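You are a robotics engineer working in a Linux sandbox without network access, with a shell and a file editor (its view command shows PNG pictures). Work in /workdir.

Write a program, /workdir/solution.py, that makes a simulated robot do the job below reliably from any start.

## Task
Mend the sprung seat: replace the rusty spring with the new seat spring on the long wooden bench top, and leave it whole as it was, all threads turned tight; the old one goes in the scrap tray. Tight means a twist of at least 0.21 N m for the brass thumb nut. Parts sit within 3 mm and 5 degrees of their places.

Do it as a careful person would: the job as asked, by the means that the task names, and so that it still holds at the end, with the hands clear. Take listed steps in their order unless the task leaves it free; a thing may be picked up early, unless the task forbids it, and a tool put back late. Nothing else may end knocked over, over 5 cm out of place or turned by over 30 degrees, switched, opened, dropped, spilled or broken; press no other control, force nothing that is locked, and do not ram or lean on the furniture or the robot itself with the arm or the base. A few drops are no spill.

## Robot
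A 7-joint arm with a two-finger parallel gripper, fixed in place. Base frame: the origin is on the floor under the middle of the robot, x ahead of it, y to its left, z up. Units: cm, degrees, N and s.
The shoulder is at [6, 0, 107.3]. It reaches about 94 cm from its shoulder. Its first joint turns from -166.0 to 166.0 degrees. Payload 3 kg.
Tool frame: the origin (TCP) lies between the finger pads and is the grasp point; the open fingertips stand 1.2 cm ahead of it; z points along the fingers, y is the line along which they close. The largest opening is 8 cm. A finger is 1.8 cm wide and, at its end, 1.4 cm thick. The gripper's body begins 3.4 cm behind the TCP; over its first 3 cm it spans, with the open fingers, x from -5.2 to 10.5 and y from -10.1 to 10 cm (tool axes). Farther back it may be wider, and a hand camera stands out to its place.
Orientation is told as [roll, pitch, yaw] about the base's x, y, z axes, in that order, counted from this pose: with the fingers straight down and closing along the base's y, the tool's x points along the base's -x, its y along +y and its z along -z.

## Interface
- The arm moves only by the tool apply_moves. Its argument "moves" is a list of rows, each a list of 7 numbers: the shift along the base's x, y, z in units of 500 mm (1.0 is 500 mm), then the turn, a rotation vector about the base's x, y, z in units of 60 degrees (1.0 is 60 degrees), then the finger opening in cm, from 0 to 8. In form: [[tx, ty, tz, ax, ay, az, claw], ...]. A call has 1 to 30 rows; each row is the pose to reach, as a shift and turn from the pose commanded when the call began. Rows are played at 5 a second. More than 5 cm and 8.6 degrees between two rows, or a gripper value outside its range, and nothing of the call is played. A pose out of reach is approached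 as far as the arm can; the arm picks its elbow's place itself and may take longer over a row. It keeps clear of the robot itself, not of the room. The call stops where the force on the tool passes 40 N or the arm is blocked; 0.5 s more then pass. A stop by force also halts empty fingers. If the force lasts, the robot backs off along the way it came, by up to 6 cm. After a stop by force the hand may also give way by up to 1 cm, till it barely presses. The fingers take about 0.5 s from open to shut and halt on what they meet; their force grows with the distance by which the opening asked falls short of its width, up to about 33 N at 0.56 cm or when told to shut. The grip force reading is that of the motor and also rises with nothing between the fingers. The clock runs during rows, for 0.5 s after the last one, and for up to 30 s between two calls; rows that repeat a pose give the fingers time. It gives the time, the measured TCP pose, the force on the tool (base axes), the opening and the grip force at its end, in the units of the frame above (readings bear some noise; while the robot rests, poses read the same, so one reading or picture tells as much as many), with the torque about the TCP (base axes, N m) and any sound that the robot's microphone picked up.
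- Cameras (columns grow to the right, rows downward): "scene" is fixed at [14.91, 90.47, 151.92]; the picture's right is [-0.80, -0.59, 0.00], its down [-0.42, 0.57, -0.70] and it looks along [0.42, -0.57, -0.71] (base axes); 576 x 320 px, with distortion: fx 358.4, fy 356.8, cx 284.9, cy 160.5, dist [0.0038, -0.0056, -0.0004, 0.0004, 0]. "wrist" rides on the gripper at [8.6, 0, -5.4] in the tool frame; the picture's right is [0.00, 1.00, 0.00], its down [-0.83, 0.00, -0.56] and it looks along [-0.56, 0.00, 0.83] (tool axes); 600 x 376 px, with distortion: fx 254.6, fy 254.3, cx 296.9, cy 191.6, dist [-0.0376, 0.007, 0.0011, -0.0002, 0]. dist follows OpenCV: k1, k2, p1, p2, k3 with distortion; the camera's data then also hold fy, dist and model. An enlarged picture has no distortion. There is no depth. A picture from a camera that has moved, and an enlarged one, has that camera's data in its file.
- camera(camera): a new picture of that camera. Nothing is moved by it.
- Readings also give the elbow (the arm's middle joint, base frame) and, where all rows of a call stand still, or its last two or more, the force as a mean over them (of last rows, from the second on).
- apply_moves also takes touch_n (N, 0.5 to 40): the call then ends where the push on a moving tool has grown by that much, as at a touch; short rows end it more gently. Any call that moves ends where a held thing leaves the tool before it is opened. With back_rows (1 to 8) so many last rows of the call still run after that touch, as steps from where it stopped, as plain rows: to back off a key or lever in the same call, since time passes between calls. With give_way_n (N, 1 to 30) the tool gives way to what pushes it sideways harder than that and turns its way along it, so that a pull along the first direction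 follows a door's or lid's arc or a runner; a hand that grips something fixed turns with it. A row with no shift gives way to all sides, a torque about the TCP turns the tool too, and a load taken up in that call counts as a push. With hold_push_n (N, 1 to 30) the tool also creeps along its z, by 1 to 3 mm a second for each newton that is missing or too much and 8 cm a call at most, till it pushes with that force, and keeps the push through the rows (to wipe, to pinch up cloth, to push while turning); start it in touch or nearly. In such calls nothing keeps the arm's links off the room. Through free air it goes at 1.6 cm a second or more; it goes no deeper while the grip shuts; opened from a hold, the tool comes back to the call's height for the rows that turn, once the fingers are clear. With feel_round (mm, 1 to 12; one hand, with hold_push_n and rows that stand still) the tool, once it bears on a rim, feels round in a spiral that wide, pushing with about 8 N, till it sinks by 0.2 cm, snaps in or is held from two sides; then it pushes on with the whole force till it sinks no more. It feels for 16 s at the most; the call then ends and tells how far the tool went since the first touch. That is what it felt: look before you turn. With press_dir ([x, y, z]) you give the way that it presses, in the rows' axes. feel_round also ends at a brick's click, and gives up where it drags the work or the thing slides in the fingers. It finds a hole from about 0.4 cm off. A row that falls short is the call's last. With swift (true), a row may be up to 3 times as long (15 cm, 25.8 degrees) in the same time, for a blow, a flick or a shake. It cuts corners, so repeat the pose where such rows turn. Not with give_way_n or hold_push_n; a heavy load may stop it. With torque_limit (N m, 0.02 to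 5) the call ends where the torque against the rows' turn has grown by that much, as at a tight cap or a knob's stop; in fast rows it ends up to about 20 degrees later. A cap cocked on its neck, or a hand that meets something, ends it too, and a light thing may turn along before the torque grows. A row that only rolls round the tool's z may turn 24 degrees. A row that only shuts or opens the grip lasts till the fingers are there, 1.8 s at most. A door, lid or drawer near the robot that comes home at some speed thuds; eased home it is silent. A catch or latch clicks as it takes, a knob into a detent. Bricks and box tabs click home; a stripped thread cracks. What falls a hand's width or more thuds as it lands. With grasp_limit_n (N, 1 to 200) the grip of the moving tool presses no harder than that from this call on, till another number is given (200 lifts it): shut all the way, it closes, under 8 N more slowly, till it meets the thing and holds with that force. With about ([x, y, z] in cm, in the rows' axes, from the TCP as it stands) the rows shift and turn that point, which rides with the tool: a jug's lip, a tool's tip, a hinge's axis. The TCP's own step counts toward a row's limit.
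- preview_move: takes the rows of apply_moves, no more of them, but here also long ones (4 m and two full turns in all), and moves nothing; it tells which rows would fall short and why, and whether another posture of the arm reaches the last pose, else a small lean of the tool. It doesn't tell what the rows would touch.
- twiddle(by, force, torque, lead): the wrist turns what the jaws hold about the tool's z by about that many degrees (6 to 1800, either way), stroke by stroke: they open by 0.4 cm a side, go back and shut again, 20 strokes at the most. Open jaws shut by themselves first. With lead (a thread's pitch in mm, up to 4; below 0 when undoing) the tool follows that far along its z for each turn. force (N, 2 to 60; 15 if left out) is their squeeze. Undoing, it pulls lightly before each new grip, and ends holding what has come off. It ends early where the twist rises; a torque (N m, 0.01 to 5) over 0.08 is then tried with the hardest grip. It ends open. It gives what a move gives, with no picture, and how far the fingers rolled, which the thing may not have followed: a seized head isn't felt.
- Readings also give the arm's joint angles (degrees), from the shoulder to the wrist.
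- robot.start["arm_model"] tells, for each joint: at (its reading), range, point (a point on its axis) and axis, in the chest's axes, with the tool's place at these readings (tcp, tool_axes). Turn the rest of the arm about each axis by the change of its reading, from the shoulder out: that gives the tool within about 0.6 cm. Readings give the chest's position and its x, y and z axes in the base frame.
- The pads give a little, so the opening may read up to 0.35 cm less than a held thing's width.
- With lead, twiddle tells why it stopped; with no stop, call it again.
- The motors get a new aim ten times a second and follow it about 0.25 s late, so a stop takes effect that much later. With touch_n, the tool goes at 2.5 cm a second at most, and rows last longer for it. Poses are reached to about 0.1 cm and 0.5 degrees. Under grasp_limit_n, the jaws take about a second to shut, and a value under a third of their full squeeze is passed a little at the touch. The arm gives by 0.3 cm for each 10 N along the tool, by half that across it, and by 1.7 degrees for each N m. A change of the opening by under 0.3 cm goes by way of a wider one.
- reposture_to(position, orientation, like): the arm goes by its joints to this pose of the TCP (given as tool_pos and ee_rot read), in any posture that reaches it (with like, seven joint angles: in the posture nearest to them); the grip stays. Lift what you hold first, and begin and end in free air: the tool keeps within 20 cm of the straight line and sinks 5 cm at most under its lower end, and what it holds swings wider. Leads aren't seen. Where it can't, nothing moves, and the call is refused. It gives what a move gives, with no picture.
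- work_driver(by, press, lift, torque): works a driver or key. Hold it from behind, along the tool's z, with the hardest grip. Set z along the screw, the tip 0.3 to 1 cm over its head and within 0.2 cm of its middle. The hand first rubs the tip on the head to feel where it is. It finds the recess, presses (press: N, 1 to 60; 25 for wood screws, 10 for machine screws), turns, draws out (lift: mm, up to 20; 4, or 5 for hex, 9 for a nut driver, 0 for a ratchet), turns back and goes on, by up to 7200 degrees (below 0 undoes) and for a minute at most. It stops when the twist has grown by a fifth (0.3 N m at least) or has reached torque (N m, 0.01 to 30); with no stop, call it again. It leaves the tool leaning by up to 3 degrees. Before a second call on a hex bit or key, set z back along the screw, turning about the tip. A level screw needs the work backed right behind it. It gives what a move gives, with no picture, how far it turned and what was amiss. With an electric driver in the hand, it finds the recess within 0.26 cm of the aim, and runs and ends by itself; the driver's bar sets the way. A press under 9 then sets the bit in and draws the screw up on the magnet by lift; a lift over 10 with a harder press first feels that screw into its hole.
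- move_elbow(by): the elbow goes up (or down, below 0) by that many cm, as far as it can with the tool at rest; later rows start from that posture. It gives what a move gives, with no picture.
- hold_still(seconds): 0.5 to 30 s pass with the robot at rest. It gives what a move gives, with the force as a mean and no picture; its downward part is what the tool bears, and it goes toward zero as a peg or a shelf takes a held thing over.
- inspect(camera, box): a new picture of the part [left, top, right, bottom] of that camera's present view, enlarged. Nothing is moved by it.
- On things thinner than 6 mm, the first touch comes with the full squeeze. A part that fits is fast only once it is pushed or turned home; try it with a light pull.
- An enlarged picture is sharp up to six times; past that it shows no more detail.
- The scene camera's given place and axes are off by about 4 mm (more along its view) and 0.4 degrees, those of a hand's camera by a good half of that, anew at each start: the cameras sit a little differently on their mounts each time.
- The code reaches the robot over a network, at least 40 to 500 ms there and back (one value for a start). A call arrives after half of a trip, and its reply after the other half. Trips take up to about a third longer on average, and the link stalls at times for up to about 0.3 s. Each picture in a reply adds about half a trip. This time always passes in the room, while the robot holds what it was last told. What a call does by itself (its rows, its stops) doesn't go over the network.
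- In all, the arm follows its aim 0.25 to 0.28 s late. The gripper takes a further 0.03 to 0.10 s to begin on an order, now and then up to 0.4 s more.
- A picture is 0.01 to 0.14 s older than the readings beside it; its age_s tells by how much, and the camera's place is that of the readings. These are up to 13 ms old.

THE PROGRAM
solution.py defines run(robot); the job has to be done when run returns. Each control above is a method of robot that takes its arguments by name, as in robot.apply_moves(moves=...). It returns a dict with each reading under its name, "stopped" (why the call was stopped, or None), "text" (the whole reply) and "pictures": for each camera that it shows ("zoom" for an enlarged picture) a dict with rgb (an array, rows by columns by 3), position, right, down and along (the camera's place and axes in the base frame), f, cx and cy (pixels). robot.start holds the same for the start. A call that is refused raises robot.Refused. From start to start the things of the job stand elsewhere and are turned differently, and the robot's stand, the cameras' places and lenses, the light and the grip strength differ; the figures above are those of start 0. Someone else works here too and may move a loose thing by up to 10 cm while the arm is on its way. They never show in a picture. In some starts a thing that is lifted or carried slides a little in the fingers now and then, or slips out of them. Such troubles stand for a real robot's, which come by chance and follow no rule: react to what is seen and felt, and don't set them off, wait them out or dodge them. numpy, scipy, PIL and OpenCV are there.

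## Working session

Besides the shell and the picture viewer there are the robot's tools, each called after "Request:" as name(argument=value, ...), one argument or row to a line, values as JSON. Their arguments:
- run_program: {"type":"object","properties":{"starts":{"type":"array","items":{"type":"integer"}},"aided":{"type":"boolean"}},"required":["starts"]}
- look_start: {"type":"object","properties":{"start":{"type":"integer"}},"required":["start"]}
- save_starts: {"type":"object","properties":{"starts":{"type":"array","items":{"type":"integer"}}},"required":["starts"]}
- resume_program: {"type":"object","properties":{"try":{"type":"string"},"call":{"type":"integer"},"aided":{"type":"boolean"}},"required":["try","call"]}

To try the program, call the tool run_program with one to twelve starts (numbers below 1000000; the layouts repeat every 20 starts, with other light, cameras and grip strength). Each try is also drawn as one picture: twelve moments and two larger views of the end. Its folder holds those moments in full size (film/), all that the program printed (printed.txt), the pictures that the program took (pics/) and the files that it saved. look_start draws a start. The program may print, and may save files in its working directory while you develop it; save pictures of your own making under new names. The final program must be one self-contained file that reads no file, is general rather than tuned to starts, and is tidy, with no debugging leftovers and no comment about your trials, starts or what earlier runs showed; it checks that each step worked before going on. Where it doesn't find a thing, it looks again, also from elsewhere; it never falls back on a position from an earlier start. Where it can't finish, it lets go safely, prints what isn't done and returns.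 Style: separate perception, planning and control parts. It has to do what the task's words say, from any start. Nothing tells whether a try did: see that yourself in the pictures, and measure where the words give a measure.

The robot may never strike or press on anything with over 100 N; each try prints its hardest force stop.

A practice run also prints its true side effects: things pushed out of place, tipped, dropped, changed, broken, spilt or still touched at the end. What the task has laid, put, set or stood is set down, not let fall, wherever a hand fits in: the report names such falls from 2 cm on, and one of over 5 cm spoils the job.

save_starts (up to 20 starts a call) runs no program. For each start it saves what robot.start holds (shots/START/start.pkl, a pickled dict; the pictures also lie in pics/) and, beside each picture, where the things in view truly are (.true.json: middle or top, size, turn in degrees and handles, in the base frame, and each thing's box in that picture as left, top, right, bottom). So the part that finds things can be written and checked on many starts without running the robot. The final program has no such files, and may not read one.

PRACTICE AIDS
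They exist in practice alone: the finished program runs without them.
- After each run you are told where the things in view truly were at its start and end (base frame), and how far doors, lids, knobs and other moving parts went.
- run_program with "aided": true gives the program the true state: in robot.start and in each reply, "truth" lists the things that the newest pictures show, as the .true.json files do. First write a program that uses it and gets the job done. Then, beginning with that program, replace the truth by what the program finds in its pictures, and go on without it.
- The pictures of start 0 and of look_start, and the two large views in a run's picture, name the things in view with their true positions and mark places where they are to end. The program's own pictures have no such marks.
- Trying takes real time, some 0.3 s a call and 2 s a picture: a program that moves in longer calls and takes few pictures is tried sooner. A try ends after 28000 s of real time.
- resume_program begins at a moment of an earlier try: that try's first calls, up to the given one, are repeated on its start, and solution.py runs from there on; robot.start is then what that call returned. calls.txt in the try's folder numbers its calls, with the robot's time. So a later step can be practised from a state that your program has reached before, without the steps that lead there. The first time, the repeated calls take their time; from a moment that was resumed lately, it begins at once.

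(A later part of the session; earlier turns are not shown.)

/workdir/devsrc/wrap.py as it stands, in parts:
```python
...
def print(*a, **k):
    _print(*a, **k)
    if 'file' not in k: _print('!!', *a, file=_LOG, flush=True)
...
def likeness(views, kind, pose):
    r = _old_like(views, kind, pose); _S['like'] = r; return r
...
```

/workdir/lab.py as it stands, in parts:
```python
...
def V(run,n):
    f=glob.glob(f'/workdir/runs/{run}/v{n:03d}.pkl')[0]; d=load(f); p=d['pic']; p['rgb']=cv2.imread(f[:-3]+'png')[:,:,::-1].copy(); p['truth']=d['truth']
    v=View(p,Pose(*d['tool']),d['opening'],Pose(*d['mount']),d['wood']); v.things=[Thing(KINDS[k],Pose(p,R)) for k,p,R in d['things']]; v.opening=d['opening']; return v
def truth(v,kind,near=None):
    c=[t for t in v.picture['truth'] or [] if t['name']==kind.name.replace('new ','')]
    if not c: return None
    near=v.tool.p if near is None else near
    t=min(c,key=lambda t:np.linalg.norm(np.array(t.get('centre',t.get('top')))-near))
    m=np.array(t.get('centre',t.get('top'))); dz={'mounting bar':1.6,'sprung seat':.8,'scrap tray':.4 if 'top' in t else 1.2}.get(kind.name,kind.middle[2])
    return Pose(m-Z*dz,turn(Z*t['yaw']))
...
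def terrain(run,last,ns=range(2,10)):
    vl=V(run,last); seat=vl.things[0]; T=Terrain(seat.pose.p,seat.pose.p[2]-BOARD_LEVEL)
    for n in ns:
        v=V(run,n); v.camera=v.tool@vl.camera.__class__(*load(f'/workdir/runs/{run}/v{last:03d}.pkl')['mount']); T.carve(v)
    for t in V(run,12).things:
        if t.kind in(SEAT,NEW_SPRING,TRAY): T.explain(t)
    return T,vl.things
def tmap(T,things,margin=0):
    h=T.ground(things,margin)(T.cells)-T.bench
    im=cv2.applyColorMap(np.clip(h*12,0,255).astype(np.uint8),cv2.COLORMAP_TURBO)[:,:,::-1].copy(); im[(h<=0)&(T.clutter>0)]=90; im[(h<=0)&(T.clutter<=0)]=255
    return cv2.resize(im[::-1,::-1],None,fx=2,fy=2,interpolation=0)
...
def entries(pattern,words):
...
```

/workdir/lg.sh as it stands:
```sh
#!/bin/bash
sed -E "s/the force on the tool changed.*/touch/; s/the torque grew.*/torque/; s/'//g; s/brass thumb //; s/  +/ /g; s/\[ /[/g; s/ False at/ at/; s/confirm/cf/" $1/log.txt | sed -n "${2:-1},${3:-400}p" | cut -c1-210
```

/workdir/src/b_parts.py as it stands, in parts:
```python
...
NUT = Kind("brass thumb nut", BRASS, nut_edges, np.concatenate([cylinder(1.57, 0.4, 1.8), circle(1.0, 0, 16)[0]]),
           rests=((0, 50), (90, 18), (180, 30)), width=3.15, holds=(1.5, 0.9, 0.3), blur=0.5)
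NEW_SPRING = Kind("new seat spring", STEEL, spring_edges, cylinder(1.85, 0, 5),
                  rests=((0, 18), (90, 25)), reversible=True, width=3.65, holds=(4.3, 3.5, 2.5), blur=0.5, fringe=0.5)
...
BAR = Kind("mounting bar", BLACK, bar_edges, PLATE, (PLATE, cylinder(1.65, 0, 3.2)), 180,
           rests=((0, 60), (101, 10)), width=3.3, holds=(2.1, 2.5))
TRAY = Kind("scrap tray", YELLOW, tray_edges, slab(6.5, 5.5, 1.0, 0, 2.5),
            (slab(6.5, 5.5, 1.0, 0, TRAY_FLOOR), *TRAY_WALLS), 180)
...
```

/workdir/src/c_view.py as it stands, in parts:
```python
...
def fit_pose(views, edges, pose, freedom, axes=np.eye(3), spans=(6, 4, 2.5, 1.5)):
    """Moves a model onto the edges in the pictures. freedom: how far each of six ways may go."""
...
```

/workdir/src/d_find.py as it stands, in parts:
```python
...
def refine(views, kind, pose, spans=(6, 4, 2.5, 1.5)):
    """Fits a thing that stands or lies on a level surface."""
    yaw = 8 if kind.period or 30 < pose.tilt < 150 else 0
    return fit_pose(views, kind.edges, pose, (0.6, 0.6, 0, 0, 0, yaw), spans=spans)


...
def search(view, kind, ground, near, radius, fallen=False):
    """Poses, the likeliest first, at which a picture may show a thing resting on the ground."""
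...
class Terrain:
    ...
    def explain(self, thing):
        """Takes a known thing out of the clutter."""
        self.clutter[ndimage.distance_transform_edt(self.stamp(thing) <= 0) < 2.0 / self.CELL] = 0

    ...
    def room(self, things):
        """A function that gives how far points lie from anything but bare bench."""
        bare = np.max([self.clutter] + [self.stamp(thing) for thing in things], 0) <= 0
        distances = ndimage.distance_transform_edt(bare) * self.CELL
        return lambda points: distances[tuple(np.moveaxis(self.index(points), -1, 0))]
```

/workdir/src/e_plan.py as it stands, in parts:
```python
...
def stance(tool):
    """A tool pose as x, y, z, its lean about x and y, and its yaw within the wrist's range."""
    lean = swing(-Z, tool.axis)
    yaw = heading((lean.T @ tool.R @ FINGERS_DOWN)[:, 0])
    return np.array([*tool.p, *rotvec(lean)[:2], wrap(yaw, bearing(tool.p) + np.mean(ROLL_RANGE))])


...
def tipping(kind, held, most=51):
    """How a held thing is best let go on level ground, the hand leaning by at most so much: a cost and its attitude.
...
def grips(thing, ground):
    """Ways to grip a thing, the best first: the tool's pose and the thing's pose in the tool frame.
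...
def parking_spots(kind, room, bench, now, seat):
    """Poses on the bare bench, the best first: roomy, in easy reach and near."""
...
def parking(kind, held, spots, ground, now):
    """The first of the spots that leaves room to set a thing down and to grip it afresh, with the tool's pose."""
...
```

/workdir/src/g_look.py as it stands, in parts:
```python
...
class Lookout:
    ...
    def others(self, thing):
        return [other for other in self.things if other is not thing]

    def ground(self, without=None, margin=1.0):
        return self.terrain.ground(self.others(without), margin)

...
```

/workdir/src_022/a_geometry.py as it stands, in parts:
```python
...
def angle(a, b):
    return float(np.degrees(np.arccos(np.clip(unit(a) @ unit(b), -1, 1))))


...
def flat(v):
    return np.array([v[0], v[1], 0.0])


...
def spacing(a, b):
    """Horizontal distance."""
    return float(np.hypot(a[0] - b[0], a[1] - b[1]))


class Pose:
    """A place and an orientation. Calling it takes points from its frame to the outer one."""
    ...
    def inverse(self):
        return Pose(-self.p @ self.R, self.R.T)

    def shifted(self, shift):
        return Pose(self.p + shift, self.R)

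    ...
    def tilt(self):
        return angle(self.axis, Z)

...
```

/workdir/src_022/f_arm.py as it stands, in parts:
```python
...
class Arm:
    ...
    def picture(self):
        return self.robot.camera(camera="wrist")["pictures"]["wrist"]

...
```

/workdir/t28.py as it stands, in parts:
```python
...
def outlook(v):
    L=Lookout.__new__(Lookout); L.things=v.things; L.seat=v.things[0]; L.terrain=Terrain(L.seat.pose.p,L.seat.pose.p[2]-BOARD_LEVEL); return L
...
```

```bash
cd /workdir && cut -c1-150 runs/028_start0/log.txt | head -16; ./lg.sh runs/024_start101 | grep -v "grip \[" | grep -n -B6 -A3 "no room" | head -60
```

```text
!! (array([ 78.93,  -7.72,   0.  , 128.99,  -0.  ,  58.73,  78.93]), array([ 13.87,  40.24, 126.83])) [78.0, -7.7, 0.9, 129.1, 0.1, 58.7, 78.8]
!! clock: 7.8
tool_pos: [61.57, -15.01, 89.9]
ee_rot: [0.0, 0.0, 0.0]
force: [-0.4, 0.1, 0.1]
ft_torque: [0.02, -0.01, 0.0]
opening: 8.0
grasp_force: 0.1
joint angles: [19.2, 22.3, -34.9, 121.1, 19.0, 41.9, -28.0]
elbow: [24.84, 1.61, 133.91]
out of reach, approached as far as the arm can: row 1
chest position: [-0.02, -0.01, 107.3]
chest axes: [[1.0, 0.0, 0.0], [0.0, 1.0, 0.0], [0.0, 0.0, 1.0]]
0 1 way 15 want [-15  18   0 122   0  40 -15] got [ 35  29 -52 120  32  46 -37] then [ 19  22 -35 121  19  42 -28] 1.2 0.04 row 1
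1 1 way 18 want [  9  26   0 110  36  60 -96] got [ 14  26  -6 110  39  61 -98] then [ 14  26  -6 110  39  61 -97] 0.9 0.0 row 1
2 1 way 24 want [-24  18   0 122  31  46  77] got [ 15  24 -41 120  48  55  66] then [  7  22 -33 120  44  52  69] 1.1 0.02 row 1
26- 409.6 v42 cf nut True 0.80 at[42.39 -14.34 75.5 ] tilt90/90 err[-0.01 -0.04 -0.1 ]
27-!! take the second nut off: it doesnt stand upright
28- 423.1 v44 cf nut True 0.76 at[42.35 -14.34 75.5 ] tilt90/90 err[-0.05 -0.04 -0.1 ]
29- 425.1 v45 cf nut True 0.72 at[42.43 -14.34 75.5 ] tilt90/90 err[0.03 -0.04 -0.1 ]
30- 431.1 v46 cf nut True 0.75 at[42.3 -14.22 75.5 ] tilt90/90 err[-0.1 0.08 -0.1 ]
31- 436.5 v47 take nut held [-0.47 0.21 0.83] op 3.1 stance [30. 4. 92.] free [0.1 0.01 -0.11] -0.0 0.7 at[42.15 -14.59 75.5 ] tilt90/90 err[-0.05 -0.29 -0.1 ]
32:!! take the second nut off: there is no room to set it down
33- 468.4 move {touch_n: 6.0} [42.25, -14.49, 75.93] [3.4, -29.8, 91.4] F [0.1, 0.2, 0.0] T 0.0 op 3.05 row 2: touch
34- 469.9 move {touch_n: 6.0} [42.25, -14.53, 75.88] [3.4, -29.8, 91.4] F [-0.8, 0.1, 0.8] T -0.01 op 3.05 row 3: touch
35- 492.4 v51 cf nut True 0.82 at[42.13 -14.34 75.5 ] tilt90/90 err[0.03 -0.04 -0.1 ]
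36- 504.2 v53 cf nut True 0.74 at[42.13 -14.36 75.5 ] tilt90/90 err[0.03 -0.06 -0.1 ]
37- 506.1 v54 cf nut True 0.74 at[42.18 -14.34 75.5 ] tilt90/90 err[0.08 -0.04 -0.1 ]
38- 512.2 v55 cf nut True 0.75 at[42.08 -14.22 75.5 ] tilt90/90 err[-0.02 0.08 -0.1 ]
39- 517.7 v56 take nut held [-0.37 -0.15 0.72] op 3.09 stance [30. 5. 92.] free [-0.03 0. -0.06] -2.0 0.71 at[42.23 -14.78 75.5 ] tilt90/90 err[0.13 -0.48 -0.1 ]
40:!! take the second nut off: there is no room to set it down
41- 549.6 move {touch_n: 6.0} [42.17, -14.54, 75.92] [4.0, -30.1, 91.1] F [0.6, 0.0, -0.6] T 0.0 op 3.04 row 2: touch
42- 550.9 move {touch_n: 6.0} [42.17, -14.59, 75.84] [3.9, -30.1, 91.1] F [-0.4, 0.4, 0.0] T 0.01 op 3.04 row 2: touch
43- 573.6 v60 cf nut True 0.80 at[41.84 -14.35 75.49] tilt90/90 err[0.04 -0.05 -0.11]
--
51- 626.3 v69 cf nut True 0.83 at[41.25 -14.33 75.5 ] tilt90/90 err[-0.05 -0.03 -0.1 ]
52- 638.0 v71 cf nut True 0.70 at[41.3 -14.3 75.5] tilt90/90 err[0. 0. -0.1]
53- 639.9 v72 cf nut True 0.73 at[41.24 -14.31 75.5 ] tilt90/90 err[-0.06 -0.01 -0.1 ]
54- 646.0 v73 cf nut True 0.69 at[41.24 -14.15 75.5 ] tilt90/90 err[-0.06 0.15 -0.1 ]
55- 650.1 move {touch_n: 6.0} [41.34, -14.43, 75.77] [4.7, -30.0, 91.8] F [-0.7, -0.7, 0.2] T -0.02 op 4.9 row 12: touch
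56- 653.1 v74 take nut held [-0.45 0.21 0.85] op 3.08 stance [30. 6. 93.] free [0.11 0.01 -0.15] -1.0 0.8 at[41.23 -14.54 75.5 ] tilt90/90 err[-0.07 -0.24 -0.1 ]
57:!! take the second nut off: there is no room to set it down
58- 684.9 move {touch_n: 6.0} [41.34, -14.44, 75.95] [4.8, -30.0, 91.8] F [0.1, 0.5, -0.3] T 0.02 op 3.03 row 2: touch
59- 686.5 move {touch_n: 6.0} [41.33, -14.46, 75.94] [4.8, -30.0, 91.8] F [-0.7, 0.0, 0.8] T -0.03 op 3.03 row 3: touch
60- 709.4 v78 cf nut True 0.81 at[40.48 -14.43 75.49] tilt90/90 err[-0.02 -0.03 -0.11]
61- 721.4 v80 cf nut True 0.74 at[40.47 -14.4 75.49] tilt90/90 err[-0.03 0. -0.11]
62- 723.4 v81 cf nut True 0.73 at[40.46 -14.4 75.49] tilt90/90 err[-0.04 0. -0.11]
63- 729.6 v82 cf nut True 0.77 at[40.44 -14.29 75.49] tilt90/90 err[-0.06 0.11 -0.11]
64- 735.1 v83 take nut held [-0.56 0.29 0.93] op 3.14 stance [30. -0. 97.] free [0.19 -0. -0.23] -1.0 0.69 at[40.31 -14.55 75.49] tilt90/90 err[-0.09 -0.15 -0.11]
65:!! take the second nut off: there is no room to set it down
66- 766.9 move {touch_n: 6.0} [40.43, -14.6, 75.98] [-4.3, -29.6, 98.3] F [-0.9, 0.2, -0.3] T 0.01 op 3.08 row 2: touch
67- 768.5 move {touch_n: 6.0} [40.32, -14.57, 75.86] [-4.3, -29.6, 98.3] F [-0.7, -0.4, 0.9] T 0.03 op 3.08 row 3: touch
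68- 791.3 v87 cf nut True 0.80 at[40.39 -14.41 75.5 ] tilt90/90 err[-0.01 -0.01 -0.1 ]
```

```bash
cd /workdir && cat lab.py t28.py | head -90; ./lg.sh runs/024_start101 | grep -v "grip \[" | sed -n 1,26p
```

```text
import pickle,glob,sys,time
def build(files): return ''.join(open(f).read() for f in files)
exec(build(sorted(glob.glob('/workdir/src/*.py'))))
def load(f): return pickle.load(open(f,'rb'))
def toolpose(r): return Pose(r['tool_pos'],Rotation.from_euler('xyz',r['ee_rot'],degrees=True).as_matrix()@FINGERS_DOWN)
KINDS={k.name:k for k in(NUT,NEW_SPRING,RUSTY_SPRING,BAR,TRAY,SEAT)}
def V(run,n):
    f=glob.glob(f'/workdir/runs/{run}/v{n:03d}.pkl')[0]; d=load(f); p=d['pic']; p['rgb']=cv2.imread(f[:-3]+'png')[:,:,::-1].copy(); p['truth']=d['truth']
    v=View(p,Pose(*d['tool']),d['opening'],Pose(*d['mount']),d['wood']); v.things=[Thing(KINDS[k],Pose(p,R)) for k,p,R in d['things']]; v.opening=d['opening']; return v
def truth(v,kind,near=None):
    c=[t for t in v.picture['truth'] or [] if t['name']==kind.name.replace('new ','')]
    if not c: return None
    near=v.tool.p if near is None else near
    t=min(c,key=lambda t:np.linalg.norm(np.array(t.get('centre',t.get('top')))-near))
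    m=np.array(t.get('centre',t.get('top'))); dz={'mounting bar':1.6,'sprung seat':.8,'scrap tray':.4 if 'top' in t else 1.2}.get(kind.name,kind.middle[2])
    return Pose(m-Z*dz,turn(Z*t['yaw']))
def draw(v,edges,pose,S=3,crop=True,pad=15):
    im=cv2.resize(v.picture['rgb'],None,fx=S,fy=S,interpolation=cv2.INTER_CUBIC)
    pts,n,found,w=v.trace(edges,pose,2); uv=v.project(pose(pts))
    for a,b,k in zip(uv,found,w):
        cv2.circle(im,tuple(int(q) for q in np.round((a+.5)*S-.5)),1+S//4,(0,255,255) if k>.5 and np.linalg.norm(a-b)<1.2 else (255,0,255),-1)
    cs,_=cv2.findContours(cv2.resize((1-v.clear).astype(np.uint8),None,fx=S,fy=S,interpolation=0),cv2.RETR_LIST,cv2.CHAIN_APPROX_NONE); cv2.drawContours(im,cs,-1,(255,0,0),1)
    if crop and len(uv):
        lo=np.maximum((uv.min(0)-pad)*S,0).astype(int); hi=((uv.max(0)+pad)*S).astype(int); im=im[lo[1]:hi[1],lo[0]:hi[0]]
    return im
def sheet(ims,cols,f='tmp/a.png',size=None):
    if size: ims=[cv2.resize(i,None,fx=min(size[0]/i.shape[1],size[1]/i.shape[0]),fy=min(size[0]/i.shape[1],size[1]/i.shape[0]),interpolation=cv2.INTER_AREA) for i in ims]
    w=max(i.shape[1] for i in ims); h=max(i.shape[0] for i in ims); M=np.zeros((h*((len(ims)+cols-1)//cols),w*cols,3),np.uint8)
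    for k,i in enumerate(ims): M[k//cols*h:k//cols*h+i.shape[0],k%cols*w:k%cols*w+i.shape[1]]=i
    cv2.imwrite(f,M[:,:,::-1])
np.set_printoptions(precision=2,suppress=True,linewidth=170)
def terrain(run,last,ns=range(2,10)):
    vl=V(run,last); seat=vl.things[0]; T=Terrain(seat.pose.p,seat.pose.p[2]-BOARD_LEVEL)
    for n in ns:
        v=V(run,n); v.camera=v.tool@vl.camera.__class__(*load(f'/workdir/runs/{run}/v{last:03d}.pkl')['mount']); T.carve(v)
    for t in V(run,12).things:
        if t.kind in(SEAT,NEW_SPRING,TRAY): T.explain(t)
    return T,vl.things
def tmap(T,things,margin=0):
    h=T.ground(things,margin)(T.cells)-T.bench
    im=cv2.applyColorMap(np.clip(h*12,0,255).astype(np.uint8),cv2.COLORMAP_TURBO)[:,:,::-1].copy(); im[(h<=0)&(T.clutter>0)]=90; im[(h<=0)&(T.clutter<=0)]=255
    return cv2.resize(im[::-1,::-1],None,fx=2,fy=2,interpolation=0)
import re,os
def entries(pattern,words):
    for f in sorted(glob.glob(f'/workdir/runs/{pattern}/log.txt')):
        run=f.split('/')[-2]; last=None
        for l in open(f):
            m=re.match(r'\s*[\d.]+ v(\d+) (take|grip|confirm) (.*)',l)
            if not m: continue
            k=[k for k in KINDS.values() if m[3].startswith(k.name)]
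            if m[2]=='take': last=k[0]
            if m[2] in words: yield run,int(m[1]),m[2],k[0] if k else last,l
def zoff(v): return v.things[0].pose.p[2]-79.6
# general finder on dropped things
from lab import *
import ast
def outlook(v):
    L=Lookout.__new__(Lookout); L.things=v.things; L.seat=v.things[0]; L.terrain=Terrain(L.seat.pose.p,L.seat.pose.p[2]-BOARD_LEVEL); return L
def landings(pattern):
    for f in sorted(glob.glob(f'runs/{pattern}/log.txt')):
        for l in open(f):
            m=re.search(r'LANDED (\d+) (\d+) (.*?) \| (.*?) \|',l)
            if m: yield f.split('/')[1],int(m[1]),int(m[2]),KINDS[m[3]],ast.literal_eval(m[4])
def who(v,k):
    mine=[t for t in v.things if t.kind is k]
    return mine[0] if k is not NUT else None
if __name__=='__main__':
  ims=[]; rng=np.random.default_rng(1)
  for run,a,b,k,t in landings('023_*'):
    if len(sys.argv)>1 and sys.argv[1] not in k.name: continue
    vs=[V(run,n) for n in range(a+1,a+4)]; v=vs[0]; L=outlook(v); c=np.array(t['centre'])+Z*zoff(v)
    mine=[x for x in v.things if x.kind is k]; me=mine[0 if k is not NUT or a<21 else 1]
    near=c+rng.normal(size=3)*(1,1,1.5); vv=[L.sifted(x,me,near) for x in vs]
    t0=time.time(); ps=tumbled(vv,k,near); dt=time.time()-t0
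    ps+=[refine(vv,k,resting(k,p,L.support(me))) for p in ps]
    sc=[likeness(vv,k,p)+.04*(i>=len(ps)/2) for i,p in enumerate(ps)]; i=int(np.argmax(sc)); p=ps[i]
    mid=p(Z*1.6) if k is BAR else p(k.middle); tt=min(t['tilt'],180-t['tilt']) if k.reversible else t['tilt']
    other=max([s for s,q in zip(sc,ps) if angle(q.axis,p.axis)>25 and not(k.reversible and angle(q.axis,p.axis)>155)],default=0)
    bad=np.linalg.norm(mid-c)>.4 or abs(p.tilt-tt)>6
    print(run[4:],a,k.name[:9],f"tilt {tt} found {p.tilt:.0f} err {np.linalg.norm(mid-c):.2f} like {sc[i]:.2f} other {other:.2f} {'rest' if i>=len(ps)/2 else 'free'} {dt:.1f}s",'BAD' if bad else '')
    if bad: ims+=[draw(x,k.edges,p,2,pad=30) for x in vv]
  if ims: sheet([i for i in ims if i.size][:18],6,size=(250,220))
 0.0 == find the parts
 51.2 v12 cf new seat spring True 0.75 at[72.77 35.85 76.43] tilt0/0 err[-0.03 -0.05 -0.07]
 70.0 v15 cf scrap tray True 0.88 at[64.65 -19.35 74.33] tilt0/None err[-0.05 -0.05 -0.07] dyaw0.4
 70.0 survey seat [60.36 9.46 79.53] -86.0
 70.0 == take the first nut off
 167.4 v17 take nut held [-0.02 0.01 1.46] op 3.11 stance [0. 0. 0.] free [0.04 -0.01 0. ] 1.0 0.92 at[59.75 17.95 86.68] tilt0/0 err[-0.05 0.05 -0.02]
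 170.0 park [56. 37. 74.] tilt 0 stance [0. 0. 0.]
 183.5 move {touch_n: 4.0} [57.45, 36.34, 79.01] [0.2, 0.0, 0.2] F [-0.5, 0.3, 0.0] T 0.01 op 0.0 row 18: the held thing left the tool; the commanded pose is
!! take the first nut off: it slipped out of the fingers
 205.5 v22 cf nut True 0.83 at[58.1 35.41 74.83] tilt0/0 err[0. 0.01 -0.07]
 218.4 v24 cf nut True 0.80 at[58.1 35.4 74.83] tilt0/0 err[-0. -0. -0.07]
 218.4 == take the second nut off
 313.9 v26 take nut held [0.01 0.02 1.55] op 3.11 stance [0. 0. 0.] free [0.11 -0.01 -0.06] 1.0 0.87 at[60.96 1.01 86.68] tilt0/0 err[-0.04 0.01 -0.02]
 316.5 park [50. -19. 74.] tilt 0 stance [0. 0. 0.]
 318.8 DROP nut rough share 0.37 at 5
!! take the second nut off: (practice) let go
 341.9 v30 cf nut True 0.89 at[55.41 -0.15 80.43] tilt180/180 err[0.01 -0.05 -0.07]
 353.1 v32 cf nut True 0.85 at[55.4 -0.14 80.43] tilt180/180 err[-0. -0.04 -0.07]
 355.1 v33 cf nut True 0.83 at[55.39 -0.14 80.43] tilt180/180 err[-0.01 -0.04 -0.07]
 361.3 v34 cf nut True 0.77 at[55.43 -0.11 80.43] tilt180/180 err[0.03 -0.01 -0.07]
 366.7 v35 take nut held [-0.23 0.05 0.06] op 3.07 stance [-0. -48. -0.] free [0.23 -0.04 -0.05] 3.0 0.51 at[55.42 -0.06 80.43] tilt180/180 err[0.02 0.04 -0.07]
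 366.7 park [43. -15. 76.] tilt 94 stance [-38. -2. 93.]
 384.4 move {touch_n: 6.0} [42.38, -13.74, 75.84] [-0.2, 38.0, 92.4] F [0.2, 0.7, 0.6] T 0.02 op 3.07 row 13: touch
 385.9 move {touch_n: 6.0} [42.36, -13.74, 75.83] [0.2, 38.4, 92.6] F [-0.8, -0.3, -0.3] T 0.0 op 3.07 row 3: touch
 385.9 lowered -0.37 off [-0.53 1.89 -0.3 ]
 409.6 v42 cf nut True 0.80 at[42.39 -14.34 75.5 ] tilt90/90 err[-0.01 -0.04 -0.1 ]
```

```bash
cd /workdir && cat > t36.py <<'E'
from t28 import *
run='024_start101'
v=V(run,46); L=outlook(v); L.terrain,_=terrain(run,16,range(2,10))
for t in v.things: L.terrain.explain(t) if t.kind in (NEW_SPRING,TRAY) else None
me=[x for x in v.things if x.kind is NUT][1]; k=NUT
print(me.pose.p, me.pose.axis)
ways=grips(me,L.ground(me))
for tool,held in ways[:3]:
    print('stance',stance(tool).round(),'held',held.p,held.axis,'tip',[(round(tipping(k,held,m)[0]),round(Pose(R=tipping(k,held,m)[1]).tilt)) for m in (51,36,18)])
tool,held=ways[0]
spots=parking_spots(k,L.terrain.room(L.others(me)),L.terrain.bench,tool,L.seat.pose)
print(len(spots))
for name,h in (('plan',held),('seen',V(run,47).tool.inverse()@refine([V(run,47)],k,tool@held,spans=(8,5,3,2)))):
    print(name,h.p,h.axis,[(round(min(999,tipping(k,h,m)[0])),round(Pose(R=tipping(k,h,m)[1]).tilt)) for m in (51,36,18)])
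    t0=time.time()
    try: goal,t2=parking(k,h,spots,L.ground(me),tool); print(goal.p,goal.tilt,stance(t2).round(),time.time()-t0)
    except Mishap as e: print(e,time.time()-t0)
cv2.imwrite('tmp/a.png',tmap(L.terrain,L.things,1.0)[:,:,::-1])
E
python t36.py
```

```text
[ 42.39 -13.44  75.5 ] [ 0.05 -1.   -0.  ]
stance [ 42. -15.  76.  48.   5. -88.] held [0.6  0.   1.27] [-0.67 -0.   -0.74] tip [(2, 14), (2, 14), (5, 24)]
stance [ 42. -15.  76.  42.   4. -88.] held [0.67 0.   1.2 ] [-0.74 -0.   -0.67] tip [(3, 20), (3, 20), (8, 32)]
stance [ 42. -15.  76.  30.   4.  92.] held [-0.78  0.    1.05] [ 0.87  0.   -0.5 ] tip [(7, 24), (7, 26), (15, 44)]
400
plan [0.6  0.   1.27] [-0.67 -0.   -0.74] [(2, 14), (2, 14), (5, 24)]
[50.15 39.42 74.17] 14.0 [ 51.  39.  76.  -0.  28. 181.] 0.38177037239074707
seen [-0.5   0.02  0.83] [ 0.87 -0.02 -0.5 ] [(13, 40), (13, 40), (15, 44)]
[49.79 39.35 74.63] 40.00000000000001 [51. 39. 76. -1. 20.  0.] 0.3395233154296875
```

```bash
cd /workdir && cat > t37.py <<'E'
# close single views of lying things: fit with and without freedom in height
from t28 import *
for run,n,w,k,l in entries('024_*',('confirm','take')):
    m=re.search(r'tilt(\d+)/(\d+)',l)
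    if not m or int(m[1])<30 or k is BAR: continue
    v=V(run,n); t=truth(v,k)
    mine=min([x for x in v.things if x.kind is k],key=lambda x:np.linalg.norm(x.middle-v.tool.p))
    el=angle(v.camera.p-mine.middle,Z)
    if np.linalg.norm(mine.middle-v.tool.p)>7.5 or el<45: continue
    c=min([np.array(x['centre']) for x in v.picture['truth'] if x['name']==k.name.replace('new ','')],key=lambda c:np.linalg.norm(c-mine.middle))
    p0=mine.pose.shifted(flat(c-mine.middle)); out=''
    for zf in (0,.12,.2,.4):
        f=fit_pose([v],k.edges,p0,(.6,.6,zf,0,0,8 if 30<p0.tilt<150 else 0),spans=(8,5,3,2) if w=='take' else (6,4,2.5,1.5))
        out+=f" | {spacing(f(k.middle),c):.2f} z{f(k.middle)[2]-c[2]:+.2f} {likeness([v],k,f):.2f}"
    print(run[-3:],n,w[:4],k.name[:5],f"tilt {mine.pose.tilt:.0f} el {el:.0f}",out)
E
python t37.py
```

```text
100 31 conf brass tilt 180 el 84  | 0.62 z+0.16 0.64 | 0.20 z+0.09 0.81 | 0.20 z+0.09 0.82 | 0.20 z+0.08 0.82
100 39 conf brass tilt 180 el 84  | 0.57 z+0.16 0.69 | 0.21 z+0.10 0.83 | 0.20 z+0.10 0.83 | 0.20 z+0.10 0.83
100 40 take brass tilt 180 el 101  | 0.05 z+0.16 0.33 | 1.60 z-0.29 0.31 | 1.62 z-0.29 0.32 | 1.63 z-0.30 0.32
100 51 conf brass tilt 90 el 68  | 0.28 z+0.20 0.78 | 0.26 z+0.19 0.79 | 0.26 z+0.19 0.79 | 0.26 z+0.19 0.78
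100 52 take brass tilt 90 el 86  | 0.28 z+0.10 0.72 | 0.37 z+0.13 0.59 | 0.39 z+0.13 0.64 | 0.38 z+0.13 0.62
100 120 conf brass tilt 0 el 58  | 0.40 z+5.66 0.00 | 0.38 z+5.68 0.00 | 0.33 z+5.71 0.00 | 0.20 z+5.80 0.00
100 124 conf brass tilt 180 el 85  | 0.50 z+0.16 0.73 | 0.16 z+0.10 0.78 | 0.16 z+0.10 0.77 | 0.16 z+0.10 0.77
100 125 take brass tilt 180 el 102  | 0.20 z+0.16 0.38 | 0.15 z+0.14 0.37 | 0.14 z+0.14 0.37 | 0.14 z+0.14 0.36
101 34 conf brass tilt 180 el 84  | 0.03 z-0.07 0.76 | 0.57 z-0.18 0.75 | 0.58 z-0.19 0.75 | 0.58 z-0.19 0.75
101 35 take brass tilt 180 el 102  | 0.04 z-0.07 0.36 | 0.73 z-0.32 0.38 | 0.74 z-0.32 0.38 | 0.74 z-0.32 0.38
101 46 conf brass tilt 90 el 68  | 0.13 z-0.10 0.74 | 0.11 z-0.10 0.75 | 0.11 z-0.09 0.75 | 0.11 z-0.09 0.75
101 47 take brass tilt 90 el 86  | 0.26 z-0.10 0.62 | 0.39 z-0.07 0.75 | 0.39 z-0.07 0.73 | 0.41 z-0.07 0.73
101 55 conf brass tilt 90 el 69  | 0.08 z-0.10 0.74 | 0.08 z-0.10 0.75 | 0.08 z-0.10 0.76 | 0.08 z-0.10 0.75
101 56 take brass tilt 90 el 86  | 0.45 z-0.10 0.73 | 0.44 z-0.10 0.75 | 0.45 z-0.10 0.74 | 0.45 z-0.10 0.75
101 64 conf brass tilt 90 el 68  | 0.14 z-0.11 0.77 | 0.04 z-0.04 0.71 | 0.06 z-0.03 0.72 | 0.06 z-0.03 0.72
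101 65 take brass tilt 90 el 85  | 0.16 z-0.11 0.57 | 0.41 z-0.04 0.71 | 0.41 z-0.04 0.73 | 0.41 z-0.04 0.75
101 73 conf brass tilt 90 el 70  | 0.16 z-0.10 0.69 | 0.10 z-0.01 0.70 | 0.11 z-0.00 0.70 | 0.11 z-0.00 0.70
101 74 take brass tilt 90 el 86  | 0.26 z-0.10 0.65 | 0.40 z-0.06 0.73 | 0.40 z-0.06 0.76 | 0.39 z-0.06 0.72
101 82 conf brass tilt 90 el 68  | 0.12 z-0.11 0.76 | 0.11 z+0.01 0.70 | 0.12 z+0.01 0.69 | 0.12 z+0.01 0.70
101 83 take brass tilt 90 el 85  | 0.05 z-0.11 0.61 | 0.38 z-0.04 0.69 | 0.37 z-0.04 0.72 | 0.36 z-0.04 0.68
101 91 conf brass tilt 90 el 69  | 0.12 z-0.10 0.72 | 0.26 z+0.09 0.69 | 0.29 z+0.10 0.69 | 0.30 z+0.11 0.69
101 92 take brass tilt 90 el 86  | 0.14 z-0.10 0.60 | 0.35 z-0.05 0.68 | 0.37 z-0.05 0.75 | 0.34 z-0.05 0.73
103 31 conf brass tilt 180 el 66  | 0.04 z-0.15 0.90 | 0.09 z-0.17 0.90 | 0.09 z-0.17 0.90 | 0.09 z-0.17 0.90
103 32 take brass tilt 180 el 82  | 0.06 z-0.15 0.69 | 0.04 z-0.16 0.70 | 0.04 z-0.16 0.70 | 0.04 z-0.16 0.71
103 43 conf brass tilt 90 el 68  | 0.19 z-0.21 0.77 | 0.09 z-0.16 0.76 | 0.07 z-0.16 0.74 | 0.06 z-0.15 0.74
103 44 take brass tilt 90 el 84  | 0.22 z-0.21 0.66 | 0.15 z-0.10 0.75 | 0.16 z-0.10 0.74 | 0.15 z-0.10 0.76
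104 101 take brass tilt 90 el 56  | 0.21 z-0.09 0.66 | 0.06 z+0.02 0.78 | 0.06 z+0.03 0.78 | 0.06 z+0.03 0.78
104 112 conf brass tilt 90 el 57  | 0.03 z-0.06 0.85 | 0.09 z-0.00 0.85 | 0.09 z+0.00 0.85 | 0.10 z+0.00 0.85
104 113 take brass tilt 90 el 74  | 0.20 z-0.06 0.72 | 0.17 z+0.04 0.82 | 0.18 z+0.04 0.82 | 0.18 z+0.04 0.82
105 31 conf brass tilt 90 el 81  | 0.05 z-0.05 0.84 | 0.51 z+0.12 0.91 | 0.52 z+0.12 0.91 | 0.52 z+0.12 0.89
105 32 take brass tilt 90 el 98  | 0.25 z-0.05 0.78 | 0.12 z-0.01 0.78 | 0.12 z-0.00 0.76 | 0.12 z-0.00 0.79
```

```bash
cd /workdir && grep -m3 "short by" runs/024_start104/log.txt | cut -c1-260; grep -c "short" runs/02[2-4]_*/log.txt | grep -v ":0"; grep -n -B5 -A6 "passed 40\|40 N" runs/024_start102/log.txt | cut -c1-220 | head -30; grep -h "move {" runs/02[2-4]_*/log.txt | sed -E 's/.*op [0-9.]+ //; s/[0-9.]+/N/g' | cut -c1-60 | sort | uniq -c | sort -rn | head
```

```text
 294.8   move {'touch_n': 4.0} [37.34, 35.63, 78.48] [-2.2, 13.8, -46.2] F [-0.5, 0.2, -1.3] T 0.0 op 3.1  short by 0.2 cm and 8.0 degrees) joints allow a turn about
 296.9   move {'touch_n': 4.0} [37.33, 35.55, 79.69] [-1.8, 11.7, -46.1] F [0.0, -0.5, 0.0] T -0.02 op 3.1  short by 0.2 cm and 5.0 degrees) joints allow a turn about
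 299.1   move {'touch_n': 4.0} [37.4, 35.45, 81.19] [-1.4, 9.2, -45.3] F [0.3, 0.3, -0.9] T 0.01 op 3.1  short by 0.3 cm and 9.0 degrees) joints allow a turn about
runs/024_start104/log.txt:73
5-  59.5 == take the first nut off
6- 148.7 v17 take brass thumb nut held [ 0.04 -0.01  1.5 ] op 3.1 stance [ 0.  0. -0.] free [ 0.05 -0.01 -0.01] 1.0 0.91 False at[63.48 19.6  86.8 ] tilt0/0 err[-0.02  0.    0.1 ]
7- 150.5 park [41. 25. 74.] tilt 0 stance [ 0.  0. -0.]
8-!! take the first nut off: it slipped out of the fingers
9- 168.8 v21 confirm brass thumb nut True 0.83 at[63.44 19.63 86.8 ] tilt0/0 err[-0.06  0.03  0.1 ]
10: 190.1   move {} [63.47, 19.62, 87.5] [0.1, -0.1, -179.2] F [-0.4, 1.8, -0.1] T -0.11 op 3.15 row 14: the force on the tool passed its limit at 40 N (the
11- 194.9 v23 take brass thumb nut held [ 0.18 -0.01  1.47] op 3.1 stance [-0.  0.  0.] free [ 0.03 -0.01 -0.  ] 1.0 0.9 False at[63.33 19.59 86.8 ] tilt0/0 err[ 0.03 -0.01  0.1 ]
12- 196.3   move {'touch_n': 6.0} [63.52, 19.61, 87.37] [0.0, 0.1, 0.2] F [-0.4, -0.4, 0.2] T -0.01 op 3.1 row 3: the force on the tool changed by as much as was aske
13- 197.9 park [41. 25. 74.] tilt 0 stance [-0.  0.  0.]
14- 200.0 v24 grip [-0.04  0.01  0.01] -0.0 0.89 False at[63.31 19.61 89.33] tilt0/0 err[0.01 0.01 0.03]
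15- 212.9 v25 grip [ 0.02 -0.01  0.02] 1.0 0.77 False at[41.13 25.1  76.53] tilt0/0 err[ 0.03 -0.    0.03]
16- 215.8   move {'touch_n': 6.0} [41.29, 25.09, 75.52] [0.0, 0.0, 0.2] F [-0.8, -0.1, 0.8] T 0.02 op 3.1 row 10: the force on the tool changed by as much as was ask
    206 row N: the force on the tool changed by as much as was aske
    102 row N: the force on the tool changed by as much as was ask
     70  short by N cm and N degrees) joints allow a turn about
     28 row N: the torque grew by the amount asked; the commanded 
     19 ts allow a turn about the tool's z of: [N, N] chest p
      8 y N cm and N degrees) joints allow a turn about the too
      4 row N: the held thing left the tool; the commanded pose is
      4 row N: it sank and bears again, or is held from two sides;
      3 short by N cm and N degrees) joints allow a turn about 
      3  and N degrees) joints allow a turn about the tool's z of
```

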